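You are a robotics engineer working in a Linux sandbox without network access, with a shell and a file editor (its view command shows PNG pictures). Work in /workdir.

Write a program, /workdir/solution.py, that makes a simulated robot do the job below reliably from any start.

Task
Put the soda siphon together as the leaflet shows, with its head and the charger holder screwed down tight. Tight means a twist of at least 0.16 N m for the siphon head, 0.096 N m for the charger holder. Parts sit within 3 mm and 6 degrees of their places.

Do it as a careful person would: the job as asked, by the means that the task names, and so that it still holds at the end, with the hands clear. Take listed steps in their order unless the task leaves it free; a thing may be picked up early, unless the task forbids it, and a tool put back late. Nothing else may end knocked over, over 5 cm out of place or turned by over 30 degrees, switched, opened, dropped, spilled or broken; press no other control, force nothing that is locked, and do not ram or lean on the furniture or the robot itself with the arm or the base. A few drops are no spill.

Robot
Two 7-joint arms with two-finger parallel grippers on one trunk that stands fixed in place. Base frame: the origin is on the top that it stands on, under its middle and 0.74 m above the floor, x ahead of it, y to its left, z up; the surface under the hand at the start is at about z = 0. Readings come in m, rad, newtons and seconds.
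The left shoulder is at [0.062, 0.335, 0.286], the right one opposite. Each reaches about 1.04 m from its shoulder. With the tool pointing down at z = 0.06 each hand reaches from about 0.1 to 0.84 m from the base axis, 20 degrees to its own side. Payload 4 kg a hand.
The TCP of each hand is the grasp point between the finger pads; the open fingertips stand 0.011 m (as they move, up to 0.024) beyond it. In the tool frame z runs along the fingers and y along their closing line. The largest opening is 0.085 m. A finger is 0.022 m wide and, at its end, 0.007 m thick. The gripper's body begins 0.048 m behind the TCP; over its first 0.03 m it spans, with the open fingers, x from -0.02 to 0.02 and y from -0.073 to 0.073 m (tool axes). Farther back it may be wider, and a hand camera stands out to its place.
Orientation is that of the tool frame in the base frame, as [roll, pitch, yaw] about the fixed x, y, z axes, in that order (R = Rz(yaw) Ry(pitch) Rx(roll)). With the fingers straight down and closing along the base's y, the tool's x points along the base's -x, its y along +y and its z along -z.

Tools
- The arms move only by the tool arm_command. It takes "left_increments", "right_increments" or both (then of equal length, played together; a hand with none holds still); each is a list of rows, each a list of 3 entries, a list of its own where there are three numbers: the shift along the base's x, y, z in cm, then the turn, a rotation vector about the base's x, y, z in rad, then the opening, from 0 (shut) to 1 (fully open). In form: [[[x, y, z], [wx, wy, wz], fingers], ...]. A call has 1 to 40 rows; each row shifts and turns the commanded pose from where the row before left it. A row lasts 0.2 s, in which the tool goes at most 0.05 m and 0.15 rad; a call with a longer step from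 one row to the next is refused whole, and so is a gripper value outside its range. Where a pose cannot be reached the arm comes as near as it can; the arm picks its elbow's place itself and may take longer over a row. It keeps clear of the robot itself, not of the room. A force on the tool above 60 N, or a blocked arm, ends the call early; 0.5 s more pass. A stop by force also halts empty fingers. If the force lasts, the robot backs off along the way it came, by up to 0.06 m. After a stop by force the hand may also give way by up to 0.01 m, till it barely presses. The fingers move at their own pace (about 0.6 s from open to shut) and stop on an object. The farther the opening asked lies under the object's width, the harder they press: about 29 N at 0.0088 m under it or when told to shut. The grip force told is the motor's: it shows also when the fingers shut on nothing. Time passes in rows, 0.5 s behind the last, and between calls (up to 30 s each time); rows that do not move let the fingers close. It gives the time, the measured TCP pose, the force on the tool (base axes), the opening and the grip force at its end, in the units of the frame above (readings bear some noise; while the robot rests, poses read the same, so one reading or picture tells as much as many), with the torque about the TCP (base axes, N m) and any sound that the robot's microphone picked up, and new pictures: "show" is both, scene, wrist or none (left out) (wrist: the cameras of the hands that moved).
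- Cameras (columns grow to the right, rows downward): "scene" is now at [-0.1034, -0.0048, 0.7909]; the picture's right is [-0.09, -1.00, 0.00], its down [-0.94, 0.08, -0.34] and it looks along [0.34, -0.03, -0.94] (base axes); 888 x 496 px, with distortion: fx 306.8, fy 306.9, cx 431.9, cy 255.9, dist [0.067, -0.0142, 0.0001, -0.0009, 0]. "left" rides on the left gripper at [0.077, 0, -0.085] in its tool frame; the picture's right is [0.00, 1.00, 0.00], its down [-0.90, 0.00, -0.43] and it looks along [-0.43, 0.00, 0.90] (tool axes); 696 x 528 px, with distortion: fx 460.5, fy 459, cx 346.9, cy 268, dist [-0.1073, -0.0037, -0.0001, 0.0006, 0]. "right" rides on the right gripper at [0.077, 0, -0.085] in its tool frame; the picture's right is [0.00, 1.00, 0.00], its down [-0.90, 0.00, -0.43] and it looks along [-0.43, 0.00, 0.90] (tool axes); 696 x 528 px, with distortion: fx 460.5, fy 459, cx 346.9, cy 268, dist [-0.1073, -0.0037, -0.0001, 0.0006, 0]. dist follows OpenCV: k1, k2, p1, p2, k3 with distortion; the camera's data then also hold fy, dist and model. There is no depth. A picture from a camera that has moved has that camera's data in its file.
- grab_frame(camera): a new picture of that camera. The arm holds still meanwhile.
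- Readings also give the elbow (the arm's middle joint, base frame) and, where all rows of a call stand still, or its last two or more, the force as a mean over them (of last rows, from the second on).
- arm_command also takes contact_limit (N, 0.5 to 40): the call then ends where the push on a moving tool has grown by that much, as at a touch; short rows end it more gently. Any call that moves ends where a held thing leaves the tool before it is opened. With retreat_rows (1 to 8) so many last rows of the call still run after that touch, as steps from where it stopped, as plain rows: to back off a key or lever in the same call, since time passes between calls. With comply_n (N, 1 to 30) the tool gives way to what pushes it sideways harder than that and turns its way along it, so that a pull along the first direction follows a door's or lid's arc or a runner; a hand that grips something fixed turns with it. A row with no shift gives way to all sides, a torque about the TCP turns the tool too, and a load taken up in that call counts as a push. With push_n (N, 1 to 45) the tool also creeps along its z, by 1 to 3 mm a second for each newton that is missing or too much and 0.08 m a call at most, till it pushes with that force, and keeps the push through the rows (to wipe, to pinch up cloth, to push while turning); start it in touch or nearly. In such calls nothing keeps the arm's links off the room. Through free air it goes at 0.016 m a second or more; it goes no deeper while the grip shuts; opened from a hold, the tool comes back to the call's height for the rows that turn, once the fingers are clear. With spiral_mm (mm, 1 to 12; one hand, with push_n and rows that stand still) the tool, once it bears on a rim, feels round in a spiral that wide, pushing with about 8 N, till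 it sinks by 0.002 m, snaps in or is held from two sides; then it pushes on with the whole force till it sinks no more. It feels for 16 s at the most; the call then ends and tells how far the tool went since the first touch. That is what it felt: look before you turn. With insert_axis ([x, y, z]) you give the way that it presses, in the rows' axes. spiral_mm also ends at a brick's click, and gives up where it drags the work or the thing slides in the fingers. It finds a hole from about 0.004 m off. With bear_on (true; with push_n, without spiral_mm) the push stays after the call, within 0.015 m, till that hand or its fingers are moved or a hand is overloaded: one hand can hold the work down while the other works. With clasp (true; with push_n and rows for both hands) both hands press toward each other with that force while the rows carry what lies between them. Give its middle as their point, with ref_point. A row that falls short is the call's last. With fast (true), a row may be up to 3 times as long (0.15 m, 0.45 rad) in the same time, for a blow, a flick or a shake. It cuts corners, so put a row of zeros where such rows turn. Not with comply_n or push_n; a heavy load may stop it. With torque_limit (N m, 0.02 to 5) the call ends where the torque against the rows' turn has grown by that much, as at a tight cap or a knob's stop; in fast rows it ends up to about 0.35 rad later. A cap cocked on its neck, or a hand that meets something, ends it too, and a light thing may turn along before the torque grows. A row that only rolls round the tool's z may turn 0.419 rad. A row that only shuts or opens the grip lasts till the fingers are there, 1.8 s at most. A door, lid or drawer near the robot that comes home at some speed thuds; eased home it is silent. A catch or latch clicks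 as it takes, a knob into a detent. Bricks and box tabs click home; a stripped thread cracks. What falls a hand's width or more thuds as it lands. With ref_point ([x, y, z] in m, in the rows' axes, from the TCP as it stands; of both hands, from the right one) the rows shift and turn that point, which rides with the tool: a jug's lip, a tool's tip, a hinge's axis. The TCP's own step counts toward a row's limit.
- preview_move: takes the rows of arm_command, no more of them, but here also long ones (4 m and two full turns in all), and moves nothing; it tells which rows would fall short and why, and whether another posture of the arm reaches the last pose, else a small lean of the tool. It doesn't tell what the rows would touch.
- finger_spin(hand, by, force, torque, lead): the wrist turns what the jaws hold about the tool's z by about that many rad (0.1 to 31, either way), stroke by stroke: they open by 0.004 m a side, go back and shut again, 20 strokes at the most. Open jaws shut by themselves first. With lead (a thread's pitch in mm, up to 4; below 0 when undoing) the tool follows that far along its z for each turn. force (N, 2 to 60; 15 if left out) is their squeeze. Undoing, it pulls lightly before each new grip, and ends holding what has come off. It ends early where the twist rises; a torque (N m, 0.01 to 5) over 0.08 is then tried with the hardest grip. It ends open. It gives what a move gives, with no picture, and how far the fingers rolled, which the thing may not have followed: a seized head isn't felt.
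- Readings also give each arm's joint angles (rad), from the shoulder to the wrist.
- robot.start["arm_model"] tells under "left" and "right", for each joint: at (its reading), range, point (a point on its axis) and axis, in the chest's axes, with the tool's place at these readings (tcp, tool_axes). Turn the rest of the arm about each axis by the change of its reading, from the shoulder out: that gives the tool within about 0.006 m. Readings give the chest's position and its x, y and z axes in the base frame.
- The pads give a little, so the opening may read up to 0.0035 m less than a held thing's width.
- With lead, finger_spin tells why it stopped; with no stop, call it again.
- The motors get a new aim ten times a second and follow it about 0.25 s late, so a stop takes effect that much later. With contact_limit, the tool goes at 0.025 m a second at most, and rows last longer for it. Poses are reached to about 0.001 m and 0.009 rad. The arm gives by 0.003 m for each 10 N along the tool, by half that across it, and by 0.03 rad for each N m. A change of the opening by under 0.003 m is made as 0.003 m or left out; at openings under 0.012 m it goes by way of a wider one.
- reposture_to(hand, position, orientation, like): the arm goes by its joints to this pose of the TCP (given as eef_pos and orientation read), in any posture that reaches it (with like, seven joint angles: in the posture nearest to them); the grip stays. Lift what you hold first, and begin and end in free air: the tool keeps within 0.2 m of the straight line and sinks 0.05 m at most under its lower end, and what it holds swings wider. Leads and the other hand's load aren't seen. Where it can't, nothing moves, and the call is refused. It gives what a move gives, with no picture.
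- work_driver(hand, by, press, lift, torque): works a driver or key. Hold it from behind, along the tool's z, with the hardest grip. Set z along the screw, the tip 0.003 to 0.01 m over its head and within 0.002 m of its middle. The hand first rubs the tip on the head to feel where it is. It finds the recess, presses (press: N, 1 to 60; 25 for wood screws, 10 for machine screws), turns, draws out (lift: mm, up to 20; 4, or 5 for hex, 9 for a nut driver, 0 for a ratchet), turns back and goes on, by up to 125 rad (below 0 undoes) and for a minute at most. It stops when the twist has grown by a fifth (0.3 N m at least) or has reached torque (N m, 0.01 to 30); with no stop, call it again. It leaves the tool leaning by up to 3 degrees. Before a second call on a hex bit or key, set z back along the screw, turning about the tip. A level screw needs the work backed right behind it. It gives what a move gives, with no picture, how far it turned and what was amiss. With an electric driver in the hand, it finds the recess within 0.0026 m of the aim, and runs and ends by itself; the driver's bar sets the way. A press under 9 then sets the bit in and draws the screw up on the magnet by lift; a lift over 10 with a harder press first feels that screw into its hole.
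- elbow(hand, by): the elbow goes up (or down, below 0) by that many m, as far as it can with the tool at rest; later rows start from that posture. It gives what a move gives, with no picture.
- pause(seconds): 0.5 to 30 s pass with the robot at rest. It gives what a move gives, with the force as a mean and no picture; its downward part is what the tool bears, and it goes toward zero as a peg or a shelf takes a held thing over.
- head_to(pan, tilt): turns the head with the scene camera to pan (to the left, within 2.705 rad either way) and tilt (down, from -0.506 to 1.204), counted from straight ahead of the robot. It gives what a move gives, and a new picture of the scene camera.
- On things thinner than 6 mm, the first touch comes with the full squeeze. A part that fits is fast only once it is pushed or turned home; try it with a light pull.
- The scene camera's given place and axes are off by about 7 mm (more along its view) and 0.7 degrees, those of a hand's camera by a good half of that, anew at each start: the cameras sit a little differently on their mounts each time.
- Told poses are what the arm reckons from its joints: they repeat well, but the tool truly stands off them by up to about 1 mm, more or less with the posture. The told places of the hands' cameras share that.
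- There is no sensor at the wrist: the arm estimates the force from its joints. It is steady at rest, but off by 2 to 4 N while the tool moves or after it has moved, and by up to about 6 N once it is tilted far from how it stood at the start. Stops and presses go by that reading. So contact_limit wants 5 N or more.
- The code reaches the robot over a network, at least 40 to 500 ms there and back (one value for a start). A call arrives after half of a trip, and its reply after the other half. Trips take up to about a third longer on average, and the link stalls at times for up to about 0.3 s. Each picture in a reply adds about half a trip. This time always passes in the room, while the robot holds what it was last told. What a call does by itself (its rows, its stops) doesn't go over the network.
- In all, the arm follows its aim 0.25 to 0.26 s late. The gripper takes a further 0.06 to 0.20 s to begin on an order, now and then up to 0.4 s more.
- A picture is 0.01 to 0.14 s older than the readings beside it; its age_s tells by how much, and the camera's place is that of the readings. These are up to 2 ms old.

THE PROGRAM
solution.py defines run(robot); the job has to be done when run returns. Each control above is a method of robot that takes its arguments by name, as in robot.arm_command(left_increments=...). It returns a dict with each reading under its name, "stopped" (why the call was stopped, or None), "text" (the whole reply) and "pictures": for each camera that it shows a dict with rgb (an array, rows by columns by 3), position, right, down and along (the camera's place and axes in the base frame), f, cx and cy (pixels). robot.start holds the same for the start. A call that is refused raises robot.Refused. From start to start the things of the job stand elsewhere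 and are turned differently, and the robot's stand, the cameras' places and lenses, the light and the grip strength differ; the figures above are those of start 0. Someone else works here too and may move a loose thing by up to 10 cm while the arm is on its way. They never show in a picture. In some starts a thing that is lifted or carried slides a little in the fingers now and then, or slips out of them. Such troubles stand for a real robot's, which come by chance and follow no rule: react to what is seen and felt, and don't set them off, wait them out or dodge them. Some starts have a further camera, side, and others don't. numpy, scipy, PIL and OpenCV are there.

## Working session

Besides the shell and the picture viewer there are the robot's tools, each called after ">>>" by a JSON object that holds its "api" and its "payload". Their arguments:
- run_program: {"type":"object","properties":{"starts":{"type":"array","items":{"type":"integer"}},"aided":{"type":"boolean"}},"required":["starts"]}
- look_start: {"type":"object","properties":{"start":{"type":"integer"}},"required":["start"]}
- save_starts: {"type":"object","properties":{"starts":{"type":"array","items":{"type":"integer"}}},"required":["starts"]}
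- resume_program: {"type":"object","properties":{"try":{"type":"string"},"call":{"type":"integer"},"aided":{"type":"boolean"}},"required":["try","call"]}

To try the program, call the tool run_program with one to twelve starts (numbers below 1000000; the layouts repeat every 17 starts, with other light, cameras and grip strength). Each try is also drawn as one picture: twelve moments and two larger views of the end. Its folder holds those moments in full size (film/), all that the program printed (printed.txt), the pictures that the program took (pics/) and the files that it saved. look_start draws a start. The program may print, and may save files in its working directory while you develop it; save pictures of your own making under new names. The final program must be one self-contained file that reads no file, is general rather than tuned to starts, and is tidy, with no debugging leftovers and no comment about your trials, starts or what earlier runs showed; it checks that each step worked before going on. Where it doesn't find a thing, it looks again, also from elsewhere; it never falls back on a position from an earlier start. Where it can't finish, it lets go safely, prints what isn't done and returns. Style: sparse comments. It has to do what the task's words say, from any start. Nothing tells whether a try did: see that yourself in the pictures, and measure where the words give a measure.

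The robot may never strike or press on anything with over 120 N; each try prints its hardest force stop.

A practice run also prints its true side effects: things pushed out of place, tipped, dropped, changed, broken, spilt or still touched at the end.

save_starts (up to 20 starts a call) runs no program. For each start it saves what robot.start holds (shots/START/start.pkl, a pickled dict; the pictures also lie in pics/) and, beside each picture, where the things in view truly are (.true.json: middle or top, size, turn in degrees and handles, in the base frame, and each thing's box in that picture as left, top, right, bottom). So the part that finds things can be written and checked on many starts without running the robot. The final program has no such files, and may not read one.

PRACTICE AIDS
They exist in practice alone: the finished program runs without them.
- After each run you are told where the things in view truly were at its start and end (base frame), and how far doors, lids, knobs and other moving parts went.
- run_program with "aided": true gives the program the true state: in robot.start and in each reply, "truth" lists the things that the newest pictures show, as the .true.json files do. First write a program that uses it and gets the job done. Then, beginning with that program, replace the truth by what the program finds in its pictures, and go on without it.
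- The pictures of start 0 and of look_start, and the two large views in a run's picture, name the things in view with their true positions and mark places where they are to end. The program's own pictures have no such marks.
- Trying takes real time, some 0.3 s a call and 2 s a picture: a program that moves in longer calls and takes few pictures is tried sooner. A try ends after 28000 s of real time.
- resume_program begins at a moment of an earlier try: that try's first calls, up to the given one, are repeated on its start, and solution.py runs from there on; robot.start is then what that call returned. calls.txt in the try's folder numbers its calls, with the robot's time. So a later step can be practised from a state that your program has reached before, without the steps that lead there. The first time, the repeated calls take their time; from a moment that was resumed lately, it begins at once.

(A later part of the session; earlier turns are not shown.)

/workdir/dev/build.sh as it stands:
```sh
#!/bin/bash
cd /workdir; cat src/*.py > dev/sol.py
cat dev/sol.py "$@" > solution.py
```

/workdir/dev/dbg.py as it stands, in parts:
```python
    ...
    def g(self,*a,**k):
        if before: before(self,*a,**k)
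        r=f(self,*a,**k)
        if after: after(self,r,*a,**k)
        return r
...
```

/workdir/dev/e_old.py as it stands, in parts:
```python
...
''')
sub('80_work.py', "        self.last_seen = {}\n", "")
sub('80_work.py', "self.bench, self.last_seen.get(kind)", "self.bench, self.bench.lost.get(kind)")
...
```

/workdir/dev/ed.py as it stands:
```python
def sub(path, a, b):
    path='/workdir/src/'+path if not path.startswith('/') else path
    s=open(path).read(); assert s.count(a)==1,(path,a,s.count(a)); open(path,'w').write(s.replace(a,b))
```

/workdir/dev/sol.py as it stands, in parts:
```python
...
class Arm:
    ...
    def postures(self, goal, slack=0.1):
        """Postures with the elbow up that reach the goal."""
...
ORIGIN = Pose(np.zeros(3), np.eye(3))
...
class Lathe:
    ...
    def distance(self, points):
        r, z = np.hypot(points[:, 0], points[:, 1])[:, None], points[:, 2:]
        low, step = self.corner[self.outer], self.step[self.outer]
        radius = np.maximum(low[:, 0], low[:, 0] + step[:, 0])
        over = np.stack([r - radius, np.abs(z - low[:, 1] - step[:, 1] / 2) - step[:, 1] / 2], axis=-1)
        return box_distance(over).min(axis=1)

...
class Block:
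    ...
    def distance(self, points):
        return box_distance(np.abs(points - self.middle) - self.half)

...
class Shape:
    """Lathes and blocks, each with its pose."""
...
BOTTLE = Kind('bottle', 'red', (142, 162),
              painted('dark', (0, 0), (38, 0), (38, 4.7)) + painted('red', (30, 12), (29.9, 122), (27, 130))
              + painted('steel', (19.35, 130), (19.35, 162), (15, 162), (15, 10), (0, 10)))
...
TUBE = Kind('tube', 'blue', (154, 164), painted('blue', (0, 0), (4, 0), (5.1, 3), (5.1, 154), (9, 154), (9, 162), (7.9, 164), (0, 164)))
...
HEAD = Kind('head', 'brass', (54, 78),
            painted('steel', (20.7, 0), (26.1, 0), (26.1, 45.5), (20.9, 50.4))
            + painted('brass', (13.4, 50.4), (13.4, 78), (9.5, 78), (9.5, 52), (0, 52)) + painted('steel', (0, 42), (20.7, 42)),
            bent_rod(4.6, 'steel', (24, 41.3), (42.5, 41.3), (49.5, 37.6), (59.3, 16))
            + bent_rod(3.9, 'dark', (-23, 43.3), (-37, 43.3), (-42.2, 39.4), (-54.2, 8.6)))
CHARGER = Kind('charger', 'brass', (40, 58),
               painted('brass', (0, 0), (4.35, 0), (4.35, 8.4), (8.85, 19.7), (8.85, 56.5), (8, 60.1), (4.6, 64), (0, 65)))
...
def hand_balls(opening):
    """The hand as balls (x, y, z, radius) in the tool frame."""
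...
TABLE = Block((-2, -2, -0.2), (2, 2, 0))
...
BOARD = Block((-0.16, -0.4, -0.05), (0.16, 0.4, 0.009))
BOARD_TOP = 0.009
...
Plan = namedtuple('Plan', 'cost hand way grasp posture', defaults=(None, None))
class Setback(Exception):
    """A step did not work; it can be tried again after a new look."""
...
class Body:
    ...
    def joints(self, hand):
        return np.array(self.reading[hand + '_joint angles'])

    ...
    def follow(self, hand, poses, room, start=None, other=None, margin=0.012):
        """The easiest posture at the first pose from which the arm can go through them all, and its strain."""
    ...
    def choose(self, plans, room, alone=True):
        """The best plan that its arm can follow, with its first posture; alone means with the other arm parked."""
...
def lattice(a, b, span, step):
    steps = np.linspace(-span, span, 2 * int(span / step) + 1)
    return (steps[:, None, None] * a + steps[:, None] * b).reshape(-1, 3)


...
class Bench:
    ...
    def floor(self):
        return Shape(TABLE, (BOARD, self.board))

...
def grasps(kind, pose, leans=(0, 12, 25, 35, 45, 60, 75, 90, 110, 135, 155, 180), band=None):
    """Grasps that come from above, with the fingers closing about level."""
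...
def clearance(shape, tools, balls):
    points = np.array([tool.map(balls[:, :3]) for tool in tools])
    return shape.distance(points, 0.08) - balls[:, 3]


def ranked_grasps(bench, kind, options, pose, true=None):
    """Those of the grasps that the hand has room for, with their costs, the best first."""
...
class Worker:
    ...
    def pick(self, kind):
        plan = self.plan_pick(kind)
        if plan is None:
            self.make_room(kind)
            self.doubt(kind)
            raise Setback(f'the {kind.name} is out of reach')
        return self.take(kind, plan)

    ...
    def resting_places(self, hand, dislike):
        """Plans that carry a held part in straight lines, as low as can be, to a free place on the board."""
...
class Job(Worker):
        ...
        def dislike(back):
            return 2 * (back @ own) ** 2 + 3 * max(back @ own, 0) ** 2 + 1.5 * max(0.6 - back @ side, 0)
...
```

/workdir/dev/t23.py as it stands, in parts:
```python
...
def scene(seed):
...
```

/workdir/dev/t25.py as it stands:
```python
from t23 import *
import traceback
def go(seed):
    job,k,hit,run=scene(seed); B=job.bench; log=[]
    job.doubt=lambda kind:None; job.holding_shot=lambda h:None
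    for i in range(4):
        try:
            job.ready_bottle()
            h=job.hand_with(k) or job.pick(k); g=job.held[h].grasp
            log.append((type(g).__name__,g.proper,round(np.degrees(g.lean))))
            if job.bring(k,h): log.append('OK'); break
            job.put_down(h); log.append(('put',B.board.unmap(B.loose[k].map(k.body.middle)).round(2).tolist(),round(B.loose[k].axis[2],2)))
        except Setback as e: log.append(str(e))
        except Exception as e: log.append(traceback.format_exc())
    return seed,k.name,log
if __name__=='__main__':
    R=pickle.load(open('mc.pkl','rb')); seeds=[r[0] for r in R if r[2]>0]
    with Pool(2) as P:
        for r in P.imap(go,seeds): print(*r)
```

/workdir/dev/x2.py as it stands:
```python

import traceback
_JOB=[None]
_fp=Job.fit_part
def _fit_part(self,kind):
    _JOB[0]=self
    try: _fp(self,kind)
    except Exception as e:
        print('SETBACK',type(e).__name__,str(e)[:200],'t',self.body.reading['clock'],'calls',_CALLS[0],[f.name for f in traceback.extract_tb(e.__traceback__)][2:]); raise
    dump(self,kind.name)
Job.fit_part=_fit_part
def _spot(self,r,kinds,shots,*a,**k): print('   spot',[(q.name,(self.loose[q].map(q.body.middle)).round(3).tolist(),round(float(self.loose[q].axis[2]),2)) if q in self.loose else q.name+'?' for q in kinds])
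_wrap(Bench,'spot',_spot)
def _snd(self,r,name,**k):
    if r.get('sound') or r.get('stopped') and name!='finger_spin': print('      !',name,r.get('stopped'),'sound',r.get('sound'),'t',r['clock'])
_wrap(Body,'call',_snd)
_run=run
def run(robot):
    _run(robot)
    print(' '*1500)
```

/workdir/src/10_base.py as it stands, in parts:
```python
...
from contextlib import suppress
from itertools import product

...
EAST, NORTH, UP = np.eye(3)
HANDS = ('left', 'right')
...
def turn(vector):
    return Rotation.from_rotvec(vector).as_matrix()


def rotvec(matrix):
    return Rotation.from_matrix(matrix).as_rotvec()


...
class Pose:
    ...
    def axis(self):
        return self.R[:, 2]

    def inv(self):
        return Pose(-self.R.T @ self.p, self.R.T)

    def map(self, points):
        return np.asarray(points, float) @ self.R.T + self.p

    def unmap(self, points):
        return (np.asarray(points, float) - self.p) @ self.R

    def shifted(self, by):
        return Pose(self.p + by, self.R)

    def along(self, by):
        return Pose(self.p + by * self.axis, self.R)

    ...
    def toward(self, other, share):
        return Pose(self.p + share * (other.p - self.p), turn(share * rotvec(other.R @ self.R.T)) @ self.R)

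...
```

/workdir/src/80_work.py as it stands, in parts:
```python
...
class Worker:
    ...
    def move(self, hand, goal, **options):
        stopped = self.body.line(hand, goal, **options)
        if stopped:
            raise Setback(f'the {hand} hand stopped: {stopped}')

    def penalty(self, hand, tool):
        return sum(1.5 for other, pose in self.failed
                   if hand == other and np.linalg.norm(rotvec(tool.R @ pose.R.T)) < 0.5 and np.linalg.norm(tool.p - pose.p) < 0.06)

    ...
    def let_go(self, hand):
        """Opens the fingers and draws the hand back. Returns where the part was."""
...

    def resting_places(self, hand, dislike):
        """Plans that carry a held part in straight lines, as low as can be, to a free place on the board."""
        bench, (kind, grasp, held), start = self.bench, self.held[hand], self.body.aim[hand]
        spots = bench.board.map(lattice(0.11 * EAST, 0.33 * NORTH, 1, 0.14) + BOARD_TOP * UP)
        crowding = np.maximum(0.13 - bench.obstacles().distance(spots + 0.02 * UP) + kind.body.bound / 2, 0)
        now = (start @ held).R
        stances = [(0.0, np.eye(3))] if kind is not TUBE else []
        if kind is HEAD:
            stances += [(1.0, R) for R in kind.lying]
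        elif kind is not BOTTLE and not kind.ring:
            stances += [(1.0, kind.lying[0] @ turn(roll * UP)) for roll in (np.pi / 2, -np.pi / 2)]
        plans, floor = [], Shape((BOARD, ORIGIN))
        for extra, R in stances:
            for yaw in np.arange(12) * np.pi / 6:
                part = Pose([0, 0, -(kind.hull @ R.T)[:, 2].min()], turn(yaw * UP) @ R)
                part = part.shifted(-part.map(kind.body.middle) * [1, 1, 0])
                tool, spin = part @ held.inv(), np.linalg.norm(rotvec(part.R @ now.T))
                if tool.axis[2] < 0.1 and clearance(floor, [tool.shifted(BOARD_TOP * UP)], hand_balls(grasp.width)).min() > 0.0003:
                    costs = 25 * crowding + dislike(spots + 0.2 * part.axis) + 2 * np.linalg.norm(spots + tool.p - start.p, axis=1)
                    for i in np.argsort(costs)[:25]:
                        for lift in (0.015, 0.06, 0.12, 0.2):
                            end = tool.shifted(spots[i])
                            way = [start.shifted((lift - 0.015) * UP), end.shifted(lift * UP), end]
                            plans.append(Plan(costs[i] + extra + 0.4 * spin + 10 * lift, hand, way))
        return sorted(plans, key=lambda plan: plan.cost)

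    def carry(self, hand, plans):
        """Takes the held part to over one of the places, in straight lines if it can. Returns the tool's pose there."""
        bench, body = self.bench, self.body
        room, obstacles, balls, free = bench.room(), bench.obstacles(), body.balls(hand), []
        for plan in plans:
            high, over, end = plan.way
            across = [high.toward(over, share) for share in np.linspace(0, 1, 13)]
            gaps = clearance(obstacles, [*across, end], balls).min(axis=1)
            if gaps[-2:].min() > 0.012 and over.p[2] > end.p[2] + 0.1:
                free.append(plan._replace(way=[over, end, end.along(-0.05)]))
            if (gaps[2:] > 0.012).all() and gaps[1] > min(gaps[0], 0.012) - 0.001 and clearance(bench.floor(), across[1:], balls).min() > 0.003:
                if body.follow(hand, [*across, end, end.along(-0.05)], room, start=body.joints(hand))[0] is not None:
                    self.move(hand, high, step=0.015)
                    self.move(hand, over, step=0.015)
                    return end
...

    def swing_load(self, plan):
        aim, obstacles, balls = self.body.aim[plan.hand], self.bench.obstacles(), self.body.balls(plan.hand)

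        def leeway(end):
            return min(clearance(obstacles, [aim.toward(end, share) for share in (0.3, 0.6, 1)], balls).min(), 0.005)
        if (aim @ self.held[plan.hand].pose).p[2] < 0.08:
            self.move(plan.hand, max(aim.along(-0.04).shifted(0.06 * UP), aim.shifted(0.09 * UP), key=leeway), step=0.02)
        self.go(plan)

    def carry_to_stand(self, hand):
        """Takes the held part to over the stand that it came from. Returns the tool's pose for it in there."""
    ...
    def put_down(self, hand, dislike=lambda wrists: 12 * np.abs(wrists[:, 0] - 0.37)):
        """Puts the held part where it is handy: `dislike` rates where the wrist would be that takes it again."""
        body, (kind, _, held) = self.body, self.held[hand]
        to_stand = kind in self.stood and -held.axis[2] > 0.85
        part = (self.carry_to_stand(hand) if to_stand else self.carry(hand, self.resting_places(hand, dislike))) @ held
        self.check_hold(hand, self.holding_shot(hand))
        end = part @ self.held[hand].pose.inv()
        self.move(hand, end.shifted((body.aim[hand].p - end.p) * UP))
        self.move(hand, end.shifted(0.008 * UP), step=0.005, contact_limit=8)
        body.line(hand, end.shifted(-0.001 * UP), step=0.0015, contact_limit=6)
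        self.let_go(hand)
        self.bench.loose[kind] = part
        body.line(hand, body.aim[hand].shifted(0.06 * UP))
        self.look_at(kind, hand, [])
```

```bash
cd /workdir/dev; cat > t26.py <<'EOF'
from t23 import *
for seed in (83,236):
    job,k,hit,run=scene(seed); B=job.bench
    job.doubt=lambda kind:None; job.holding_shot=lambda h:None
    p=B.loose[k]; print(seed,B.board.unmap(p.p),p.axis)
    h=job.pick(k); _,g,held=job.held[h]
    print(h,g.band,np.degrees([g.side,g.lean]),g.tool.p,held.p,held.axis,job.body.aim[h].R.round(2))
    plans=job.resting_places(h,lambda w:12*np.abs(w[:,0]-0.37)); print(len(plans))
    for roll in (np.pi/2,-np.pi/2):
        R=k.lying[0]@turn(roll*UP); part=Pose([0,0,-(k.hull@R.T)[:,2].min()],R); tool=part@held.inv()
        print(tool.axis,clearance(Shape((BOARD,ORIGIN)),[tool.shifted(BOARD_TOP*UP-tool.p*[1,1,0])],hand_balls(g.width)).min())
EOF
python3 t26.py
```

```text
83 [-0.201  0.142  0.012] [0.947 0.319 0.039]
right (np.float64(0.006), np.float64(0.024)) [460.685  60.   ] [-0.004  0.021  0.029] [ 0.015 -0.     0.033] [-0.866  0.    -0.5  ] [[-0.88 -0.3  -0.37]
 [-0.16  0.92 -0.36]
 [ 0.45 -0.26 -0.86]]
0
[-0.     0.477 -0.879] 0.00021667118641494412
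[-0.     0.522  0.853] -0.0389492503176906
236 [-0.116  0.017  0.018] [-0.552  0.832 -0.052]
right (np.float64(0.006), np.float64(0.024)) [298.146 -90.   ] [-0.009  0.017  0.018] [-0.019  0.     0.019] [ 1. -0.  0.] [[-0.55  0.83  0.03]
 [ 0.83  0.55 -0.04]
 [-0.05  0.   -1.  ]]
0
[0.    0.026 1.   ] -0.0375173593821006
[ 0.    -0.026 -1.   ] 0.00021776199988298578
```

```bash
cd /workdir; cat > /tmp/e.py <<'EOF'
from ed import sub
s=open('/workdir/src/80_work.py').read()
a=s.index('    def resting_places(self, hand, dislike):'); b=s.index('    def swing_load(self, plan):')
new='''    def resting_places(self, hand, dislike):
        """The tool's poses that set a held part down on a free place on the board, with their costs, the best first."""
        bench, (kind, grasp, held), start = self.bench, self.held[hand], self.body.aim[hand]
        spots = bench.board.map(lattice(0.11 * EAST, 0.33 * NORTH, 1, 0.14) + BOARD_TOP * UP)
        crowding = np.maximum(0.13 - bench.obstacles().distance(spots + 0.02 * UP) + kind.body.bound / 2, 0)
        stances = [(0.0, np.eye(3))] if kind not in (TUBE, CHARGER) else []
        if kind is HEAD:
            stances += [(1.0, R) for R in kind.lying]
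        elif kind is not BOTTLE and not kind.ring:
            stances += [(1.0, kind.lying[0] @ turn(roll * UP)) for roll in (np.pi / 2, -np.pi / 2)]
        places = []
        for (extra, R), yaw in product(stances, np.arange(12) * np.pi / 6):
            part = Pose([0, 0, -(kind.hull @ R.T)[:, 2].min()], turn(yaw * UP) @ R)
            tool = part.shifted(-part.map(kind.body.middle) * [1, 1, 0]) @ held.inv()
            short = max(0.0003 - clearance(Shape(TABLE), [tool], hand_balls(grasp.width)).min(), 0)
            if tool.axis[2] < 0.1 and short < 0.004:
                costs = 25 * crowding + dislike(spots + 0.2 * part.axis) + 2 * np.linalg.norm(spots + tool.p - start.p, axis=1)
                costs += extra + 0.4 * np.linalg.norm(rotvec(tool.R @ start.R.T)) + 600 * short
                ends = [(costs[i], tool.shifted(spots[i] + short * UP)) for i in np.argsort(costs)[:25]]
                places += [(cost + self.penalty(hand, end), end) for cost, end in ends]
        return sorted(places, key=lambda place: place[0])

    def handy(self, kind, pose):
        """Whether a part at this pose could be taken in a grasp that it can be fitted by."""
        options = [grasp for grasp in grasps(kind, pose, (12, 45, 60)) if grasp.placeable]
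        plans = [Plan(cost, hand, grasp.way(pose)) for cost, grasp in ranked_grasps(self.bench, kind, options, pose)[:3] for hand in HANDS]
        return self.body.choose(plans, self.bench.room()) is not None

    def handy_places(self, hand, dislike):
        """The best resting places that the hand can reach, those where the part can be taken up well again first."""
        bench, body, (kind, _, held) = self.bench, self.body, self.held[hand]
        obstacles, balls = bench.obstacles(), body.balls(hand)
        free = ((cost, end) for cost, end in self.resting_places(hand, dislike)
                if clearance(obstacles, [end], balls).min() > 0.012 and len(body.arm[hand].postures(end)))
        places, found = [], 0
        for cost, end in islice(free, 150):
            handy = kind is BOTTLE or self.handy(kind, end @ held)
            places.append((cost + 10 * (not handy), end))
            found += handy and kind is not BOTTLE
            if found == 20:
                break
        return places

    def carry(self, hand, places):
        """Takes the held part to over one of the places, low and in straight lines if it can. Returns the tool's pose there."""
        bench, body, start = self.bench, self.body, self.body.aim[hand]
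        room, obstacles, balls = bench.room(), bench.obstacles(), body.balls(hand)
        ways = [(cost + 10 * lift, lift, end) for cost, end in places for lift in (0.015, 0.06, 0.12, 0.2)]
        swung = [Plan(cost + 4, hand, [end.shifted(lift * UP), end, end.along(-0.05)]) for cost, lift, end in ways
                 if lift > 0.1 and clearance(obstacles, [end.shifted(lift * UP)], balls).min() > 0.012]
        plan = body.choose(swung, room) if self.held[hand].kind is not BOTTLE else None
        for _, lift, end in sorted((way for way in ways if plan is None or way[0] < plan.cost), key=lambda way: way[0]):
            high, over = start.shifted((lift - 0.015) * UP), end.shifted(lift * UP)
            across = [high.toward(over, share) for share in np.linspace(0, 1, 13)]
            gaps = clearance(obstacles, across, balls).min(axis=1)
            if (gaps[2:] > 0.012).all() and gaps[1] > min(gaps[0], 0.012) - 0.001 and clearance(bench.floor(), across[1:], balls).min() > 0.003:
                if body.follow(hand, [*across, end, end.along(-0.05)], room, start=body.joints(hand))[0] is not None:
                    self.move(hand, high, step=0.015)
                    self.move(hand, over, step=0.015)
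                    return end
        if plan is None:
            raise Setback(f'no place to put the {self.held[hand].kind.name} down')
        self.swing_load(plan)
        return plan.way[1]

'''
open('/workdir/src/80_work.py','w').write(s[:a]+new+s[b:])
sub('80_work.py','''self.carry(hand, self.resting_places(hand, dislike))) @ held
''','''self.carry(hand, self.handy_places(hand, dislike))) @ held
''')
sub('80_work.py','''        self.let_go(hand)
        self.bench.loose[kind] = part
''','''        self.let_go(hand)
        self.bench.loose[kind] = part
        self.failed.append((hand, end))
''')
sub('10_base.py','from itertools import product','from itertools import islice, product')
EOF
PYTHONPATH=dev python3 /tmp/e.py; dev/build.sh dev/dbg.py dev/x2.py; grep -l "needs another grip" runs/*/printed.txt | wc -l; grep -h "needs another grip" runs/02[1-8]*/printed.txt | cut -c1-60 | sed 's/ t .*//' | sort | uniq -c
```

```text
17
      3 SETBACK Setback the head needs another grip
     17 SETBACK Setback the holder needs another grip
```

```bash
cd /workdir; cat > /tmp/e.py <<'EOF'
from ed import sub
s=open('/workdir/src/80_work.py').read()
a=s.index('    def handy_places(self, hand, dislike):'); b=s.index('    def carry(self, hand, places):')
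new='''    def handiest(self, hand, places):
        """The first few of the places, with a higher cost for those where the part couldn't be taken up well again."""
        (kind, _, held), rated, good = self.held[hand], [], 0
        for cost, end in places[:150]:
            handy = self.handy(kind, end @ held)
            rated.append((cost + 10 * (not handy), end))
            if (good := good + handy) == 20:
                break
        return rated

'''
open('/workdir/src/80_work.py','w').write(s[:a]+new+s[b:])
sub('80_work.py','''        bench, (kind, grasp, held), start = self.bench, self.held[hand], self.body.aim[hand]
        spots = bench.board.map(lattice(0.11 * EAST, 0.33 * NORTH, 1, 0.14) + BOARD_TOP * UP)
        crowding = np.maximum(0.13 - bench.obstacles().distance(spots + 0.02 * UP) + kind.body.bound / 2, 0)
''','''        body, (kind, grasp, held), obstacles = self.body, self.held[hand], self.bench.obstacles()
        start, balls = body.aim[hand], body.balls(hand)
        spots = self.bench.board.map(lattice(0.11 * EAST, 0.33 * NORTH, 1, 0.14) + BOARD_TOP * UP)
        crowding = np.maximum(0.13 - obstacles.distance(spots + 0.02 * UP) + kind.body.bound / 2, 0)
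''')
sub('80_work.py','''                places += [(cost + self.penalty(hand, end), end) for cost, end in ends]
''','''                places += [(cost + self.penalty(hand, end), end) for cost, end in ends
                           if clearance(obstacles, [end], balls).min() > 0.012 and len(body.arm[hand].postures(end))]
''')
sub('80_work.py','''        to_stand = kind in self.stood and -held.axis[2] > 0.85
        part = (self.carry_to_stand(hand) if to_stand else self.carry(hand, self.handy_places(hand, dislike))) @ held
''','''        if kind in self.stood and -held.axis[2] > 0.85:
            part = self.carry_to_stand(hand) @ held
        else:
            places = self.resting_places(hand, dislike)
            part = self.carry(hand, places if kind is BOTTLE else self.handiest(hand, places)) @ held
''')
sub('10_base.py','from itertools import islice, product','from itertools import product')
EOF
PYTHONPATH=dev python3 /tmp/e.py; dev/build.sh dev/dbg.py dev/x2.py; cd dev; sed -i "s/round(B.loose\[k\].axis\[2\],2)))/round(float(B.loose[k].axis[2]),2),round(time.process_time()-t0)))/; s/log=\[\]$/log=[]; t0=time.process_time()/" t25.py; time python3 t25.py | sed "s/'//g; s/Grasp, True/G/g; s/Grasp, False/M/g; s/Pinch, False/P/g" | cut -c1-230
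```

```text
1 tube [(M, 90), (put, [0.11, -0.09, 0.02], 0.03, 11), (M, 60), (put, [0.11, -0.09, 0.02], 0.03, 22), (M, 60), (put, [0.06, -0.14, 0.02], 0.03, 32), (M, 60), (put, [0.02, -0.14, 0.02], 0.03, 43)]
4 charger [(P, -90), (put, [0.05, -0.05, 0.02], 0.0, 6), (G, 60), OK]
5 holder [(M, 135), (put, [0.06, 0.09, 0.03], 0.0, 5), (G, 60), OK]
9 sleeve [(P, 90), (put, [0.06, -0.0, 0.03], 0.11, 3), (G, 45), OK]
14 holder [(P, -90), (put, [-0.03, -0.09, 0.03], 0.0, 4), (G, 45), OK]
19 tube [(M, 60), (put, [0.11, 0.09, 0.02], 0.03, 10), (G, 75), (put, [0.11, 0.0, 0.02], 0.03, 18), (G, 75), (put, [0.02, -0.09, 0.02], 0.03, 26), (G, 75), (put, [0.06, -0.05, 0.02], 0.03, 33)]
22 charger [(P, 90), (put, [0.08, 0.09, 0.02], 0.0, 4), (G, 60), OK]
23 holder [(P, 90), (put, [0.11, 0.05, 0.03], 0.0, 4), (G, 60), OK]
40 charger [(P, 90), (put, [0.09, 0.05, 0.02], 0.0, 5), (G, 45), OK]
42 holder [(M, 90), (put, [-0.11, 0.14, 0.03], 0.0, 5), (G, 60), OK]
49 charger [(P, 90), (put, [0.06, -0.14, 0.02], 0.0, 4), (G, 45), OK]
56 tube [(M, -90), (put, [0.11, -0.0, 0.02], 0.03, 11), (G, -90), (put, [0.11, -0.0, 0.02], 0.03, 18), (G, -90), (put, [0.11, -0.0, 0.02], 0.03, 25), (G, -90), (put, [0.09, -0.09, 0.02], 0.03, 32)]
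58 charger [(P, 90), (put, [0.06, -0.14, 0.02], 0.0, 6), (G, 60), OK]
69 holder [(P, -90), (put, [0.06, -0.14, 0.03], 0.0, 5), (G, 60), OK]
75 head [(M, 105), (put, [0.11, 0.05, 0.03], 0.0, 5), (G, 60), OK]
83 tube [(M, 60), (put, [-0.11, -0.33, 0.02], 0.03, 11), (G, 60), OK]
85 charger [(P, 90), (put, [-0.11, 0.09, 0.02], 0.0, 6), (G, 60), OK]
96 holder [(P, 90), (put, [0.06, -0.09, 0.03], 0.0, 4), (G, 60), OK]
101 tube [(M, 90), (put, [0.11, 0.14, 0.02], 0.03, 10), (G, 90), (put, [0.11, 0.14, 0.02], 0.03, 17), (G, 90), (put, [0.11, 0.05, 0.02], 0.03, 24), (G, 90), (put, [0.11, 0.33, 0.02], 0.03, 31)]
105 holder [(M, 60), (put, [-0.11, -0.14, 0.03], -0.0, 4), (G, 45), OK]
109 tube [(M, -90), (put, [0.11, -0.0, 0.02], 0.03, 9), (G, -90), (put, [0.06, 0.09, 0.02], 0.03, 16), (G, -75), (put, [0.09, 0.14, 0.02], 0.03, 23), (G, -75), (put, [0.11, 0.05, 0.02], 0.03, 30)]
129 head [(M, -105), (put, [-0.03, 0.09, 0.03], 0.0, 4), (G, 45), OK]
137 tube [(M, 60), (put, [0.11, 0.19, 0.02], 0.03, 11), (G, -75), (put, [0.11, 0.19, 0.02], 0.03, 15), (G, -75), (put, [0.11, 0.33, 0.02], 0.03, 20), (G, -75), (put, [0.11, 0.33, 0.02], 0.03, 25)]
139 charger [the charger is out of reach, the charger is out of reach, the charger is out of reach, the charger is out of reach]
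146 tube [(M, 60), (put, [-0.11, 0.33, 0.02], 0.03, 10), (G, 90), (put, [-0.11, 0.33, 0.02], 0.03, 17), (G, 75), (put, [-0.11, 0.33, 0.02], 0.03, 24), (G, 75), (put, [-0.09, 0.33, 0.02], 0.03, 31)]
151 collar [the collar is out of reach, the collar is out of reach, the collar is out of reach, the collar is out of reach]
156 head [(M, -120), (put, [0.11, -0.05, 0.03], 0.0, 4), (G, 45), OK]
166 charger [(P, 90), (put, [0.06, -0.14, 0.02], 0.0, 4), (G, 60), OK]
175 charger [(P, 90), (put, [0.11, 0.09, 0.02], -0.0, 6), (G, 60), OK]
177 holder [(M, -105), (put, [0.06, 0.09, 0.03], 0.0, 4), (G, 60), OK]
190 tube [(M, 90), (put, [0.11, 0.24, 0.02], 0.03, 10), (G, 75), (put, [0.11, 0.14, 0.02], 0.03, 17), (G, 75), (put, [0.11, 0.0, 0.02], 0.03, 24), (G, 75), (put, [0.11, 0.14, 0.02], 0.03, 30)]
191 tube [(M, 60), (put, [0.08, 0.14, 0.02], 0.03, 11), (G, -75), (put, [0.08, 0.14, 0.02], 0.03, 18), (G, -75), (put, [0.11, 0.14, 0.02], 0.03, 25), (G, -90), (put, [0.11, 0.09, 0.02], 0.03, 32)]
225 sleeve [(P, 90), (put, [0.06, -0.05, 0.03], 0.11, 3), (G, 45), OK]
231 holder [(M, -135), (put, [-0.11, -0.33, 0.03], 0.0, 4), (G, 45), OK]
236 tube [(M, -90), (put, [0.06, 0.09, 0.02], 0.03, 10), (G, -75), (put, [0.06, 0.09, 0.02], 0.03, 16), (G, -75), (put, [0.11, 0.14, 0.02], 0.03, 23), (G, -75), (put, [-0.03, 0.09, 0.02], 0.03, 30)]
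238 charger [(P, 90), (put, [0.11, 0.05, 0.02], 0.0, 4), (G, 60), OK]
245 tube [(M, 60), (put, [0.11, 0.14, 0.02], 0.03, 9), (G, 75), (put, [0.11, 0.14, 0.02], 0.03, 16), (G, 75), (put, [0.11, 0.0, 0.02], 0.03, 23), (G, 75), (put, [0.11, 0.33, 0.02], 0.03, 30)]
247 charger [the charger is out of reach, the charger is out of reach, the charger is out of reach, the charger is out of reach]
249 holder [(P, 90), (put, [-0.03, 0.09, 0.03], 0.0, 4), (G, 45), OK]
256 charger [the charger is out of reach, the charger is out of reach, the charger is out of reach, the charger is out of reach]
265 charger [the charger is out of reach, (G, 45), OK]
267 holder [(P, 90), (put, [-0.09, -0.09, 0.03], 0.0, 4), (G, 60), OK]
272 tube [the tube is out of reach, (G, 90), (put, [-0.08, 0.09, 0.02], 0.03, 12), (G, 90), (put, [-0.11, 0.14, 0.02], 0.03, 19), (G, -75), (put, [-0.11, 0.14, 0.02], 0.03, 25)]
275 holder [(P, -90), (put, [-0.11, 0.14, 0.03], 0.0, 4), (G, 60), OK]
276 holder [(P, 90), (put, [-0.09, 0.09, 0.03], 0.0, 4), (G, 60), OK]
290 tube [(M, 60), (put, [0.11, 0.09, 0.02], 0.03, 9), (G, 75), (put, [0.08, 0.14, 0.02], 0.03, 16), (G, 75), (put, [0.11, 0.14, 0.02], 0.03, 24), (G, 75), (put, [0.11, 0.05, 0.02], 0.03, 31)]
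298 tube [(M, 60), (put, [0.11, 0.19, 0.02], 0.03, 11), (M, 60), (put, [0.11, 0.33, 0.02], 0.03, 20), (G, 75), (put, [0.11, 0.33, 0.02], 0.03, 26), (G, 75), (put, [0.11, 0.33, 0.02], 0.03, 31)]
303 holder [(P, 90), (put, [-0.11, -0.09, 0.03], 0.0, 3), (G, 45), OK]
308 tube [(M, 60), (put, [0.02, 0.09, 0.02], 0.03, 10), (G, 75), (put, [0.02, 0.09, 0.02], 0.03, 17), (G, 75), (put, [0.11, 0.09, 0.02], 0.03, 24), (G, 75), (put, [0.11, 0.19, 0.02], 0.03, 32)]
328 charger [the charger is out of reach, the charger is out of reach, the charger is out of reach, the charger is out of reach]
341 seal [the seal is out of reach, (G, 12), OK]
real	5m42.917s
user	11m12.363s
sys	0m1.308s
```

```bash
cd /workdir; grep -l "tube has left" runs/*/printed.txt; for f in $(grep -l "tube has left" runs/02[1-8]*/printed.txt); do echo == $f; grep -E "tube" $f | grep -vE "meas|inspect|presence" | cut -c1-170 | head -14; done; grep -h "reach tube" runs/*/printed.txt | awk '{print $5}' | sort | uniq -c
```

```text
     51 0.0
      2 12.0
```

```bash
cd /workdir; grep -h SETBACK runs/*/printed.txt | sed 's/ t [0-9].*//' | cut -c1-90 | sort | uniq -c | sort -rn | head -40; grep -h "  reach" runs/02[1-8]*/printed.txt | awk '{print $2,$5}' | sort | uniq -c | tr '\n' ';'; grep -nE "SETBACK|tube" runs/028_start132/printed.txt | cut -c1-200 | head -14
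```

```text
     40 SETBACK Setback no place to put the holder down
     23 SETBACK Setback the bottle is not where it was
     19 SETBACK Setback the tube is out of reach
     18 SETBACK Setback the holder is out of reach
     17 SETBACK Setback the holder needs another grip
     10 SETBACK Setback the seal is out of reach
      8 SETBACK Setback stopped (left hand): the held thing left the tool; the commanded pose is n
      8 SETBACK Setback no room at the seal
      7 SETBACK Setback the seal is not where it was
      6 SETBACK Setback the holder has moved
      6 SETBACK Setback the collar is not where it was
      5 SETBACK Setback the holder is not where it was
      4 SETBACK Setback the sleeve is not where it was
      4 SETBACK Blocked no clear way for the right arm
      4 SETBACK Blocked no clear way for the left arm
      3 SETBACK Setback the left hand stopped: stopped in row 5 (left hand): the held thing left t
      3 SETBACK Setback the left hand stopped: stopped in row 4 (left hand): the held thing left t
      3 SETBACK Setback the left hand stopped: stopped in row 2 (left hand): the held thing left t
      3 SETBACK Setback the head needs another grip
      3 SETBACK Setback the head is not between the fingers
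      3 SETBACK Setback stopped (right hand): the held thing left the tool; the commanded pose is 
      3 SETBACK Setback no room at the collar
      2 SETBACK Setback the fingers missed the collar
      2 SETBACK Lost the sleeve is not to be found
      2 SETBACK Lost the seal is not to be found
      2 SETBACK Lost the collar is not to be found
      1 SETBACK the tube is not where it was 234.6
      1 SETBACK the tube is not to be found 908.2
      1 SETBACK the tube is not to be found 691.4
      1 SETBACK the tube is not to be found 464.2
      1 SETBACK the tube is not to be found 1125.8
      1 SETBACK the tube is not in its place 227.6
      1 SETBACK the seal is not in the fingers
      1 SETBACK the right hand stopped: stopped in row 6 (right hand): the held thing left the too
      1 SETBACK the holder is not in its place 908.7
      1 SETBACK the holder does not go in 869.9
      1 SETBACK the holder does not go in 766.2
      1 SETBACK the holder does not go in 1034.6
      1 SETBACK the fingers missed the collar 82.2
      1 SETBACK the fingers missed the charger 983.3
      5 bottle -12.0;      4 bottle -25.0;      1 bottle -85.0;      6 bottle 0.0;      7 bottle 25.0;      4 bottle 35.0;     89 bottle 80.0;     15 charger 0.0;     22 charger 12.0;      6 charger 25.0;      1 charger 45.0;      9 collar -12.0;     12 collar -25.0;     31 collar 0.0;      4 collar 12.0;      4 collar 25.0;      1 collar 35.0;      2 collar 45.0;      1 head -25.0;     70 head 0.0;      5 head 45.0;     46 head 60.0;      4 head 90.0;      3 holder -110.0;      3 holder -135.0;     41 holder 0.0;     13 holder 110.0;     11 holder 45.0;     42 holder 60.0;      3 holder 75.0;      4 holder 90.0;      5 seal -12.0;      1 seal -25.0;     24 seal 0.0;      3 seal 12.0;     13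 seal 25.0;      6 seal 35.0;     12 seal 45.0;      5 sleeve -12.0;      1 sleeve -90.0;     14 sleeve 0.0;     10 sleeve 12.0;      6 sleeve 35.0;     20 sleeve 45.0;     44 tube 0.0;      2 tube 12.0;1:   spot [('bottle', [0.102, -0.229, 0.085], 0.99), ('collar', [0.2, 0.228, 0.015], 1.0), ('sleeve', [0.19, 0.306, 0.034], 1.0), ('tube', [0.278, 0.203, 0.091], 1.0), ('seal', [0.253, -0.003, 0.014],
32:  reach tube left lean 0.0 spare 0.02 cost 0.5 t 210.6
33:   held tube sup 0.85 moved 1.4 lean 0.3 w 0.018 31.9
35:SETBACK Setback stopped (left hand): the held thing left the tool; the commanded pose is now the measured one t 232.2 calls 151 ['seat', 'bring', 'swing_load', 'go', 'travel', 'swing_to']
36:   spot [('tube', [0.396, -0.175, 0.017], 0.04)]
37:SETBACK Setback the tube is out of reach t 240.9 calls 157 ['pick']
38:   spot [('tube', [0.391, -0.168, 0.019], -0.01)]
39:SETBACK Setback the tube is out of reach t 243.9 calls 160 ['pick']
40:   spot [('tube', [0.396, -0.175, 0.02], -0.02)]
41:SETBACK Setback the tube is out of reach t 252.7 calls 163 ['pick']
42:   spot [('tube', [0.392, -0.168, 0.018], -0.0)]
43:SETBACK Setback the tube is out of reach t 257.2 calls 166 ['pick']
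44:   spot [('tube', [0.392, -0.167, 0.02], -0.02)]
45:SETBACK Setback the tube is out of reach t 260.1 calls 169 ['pick']
```

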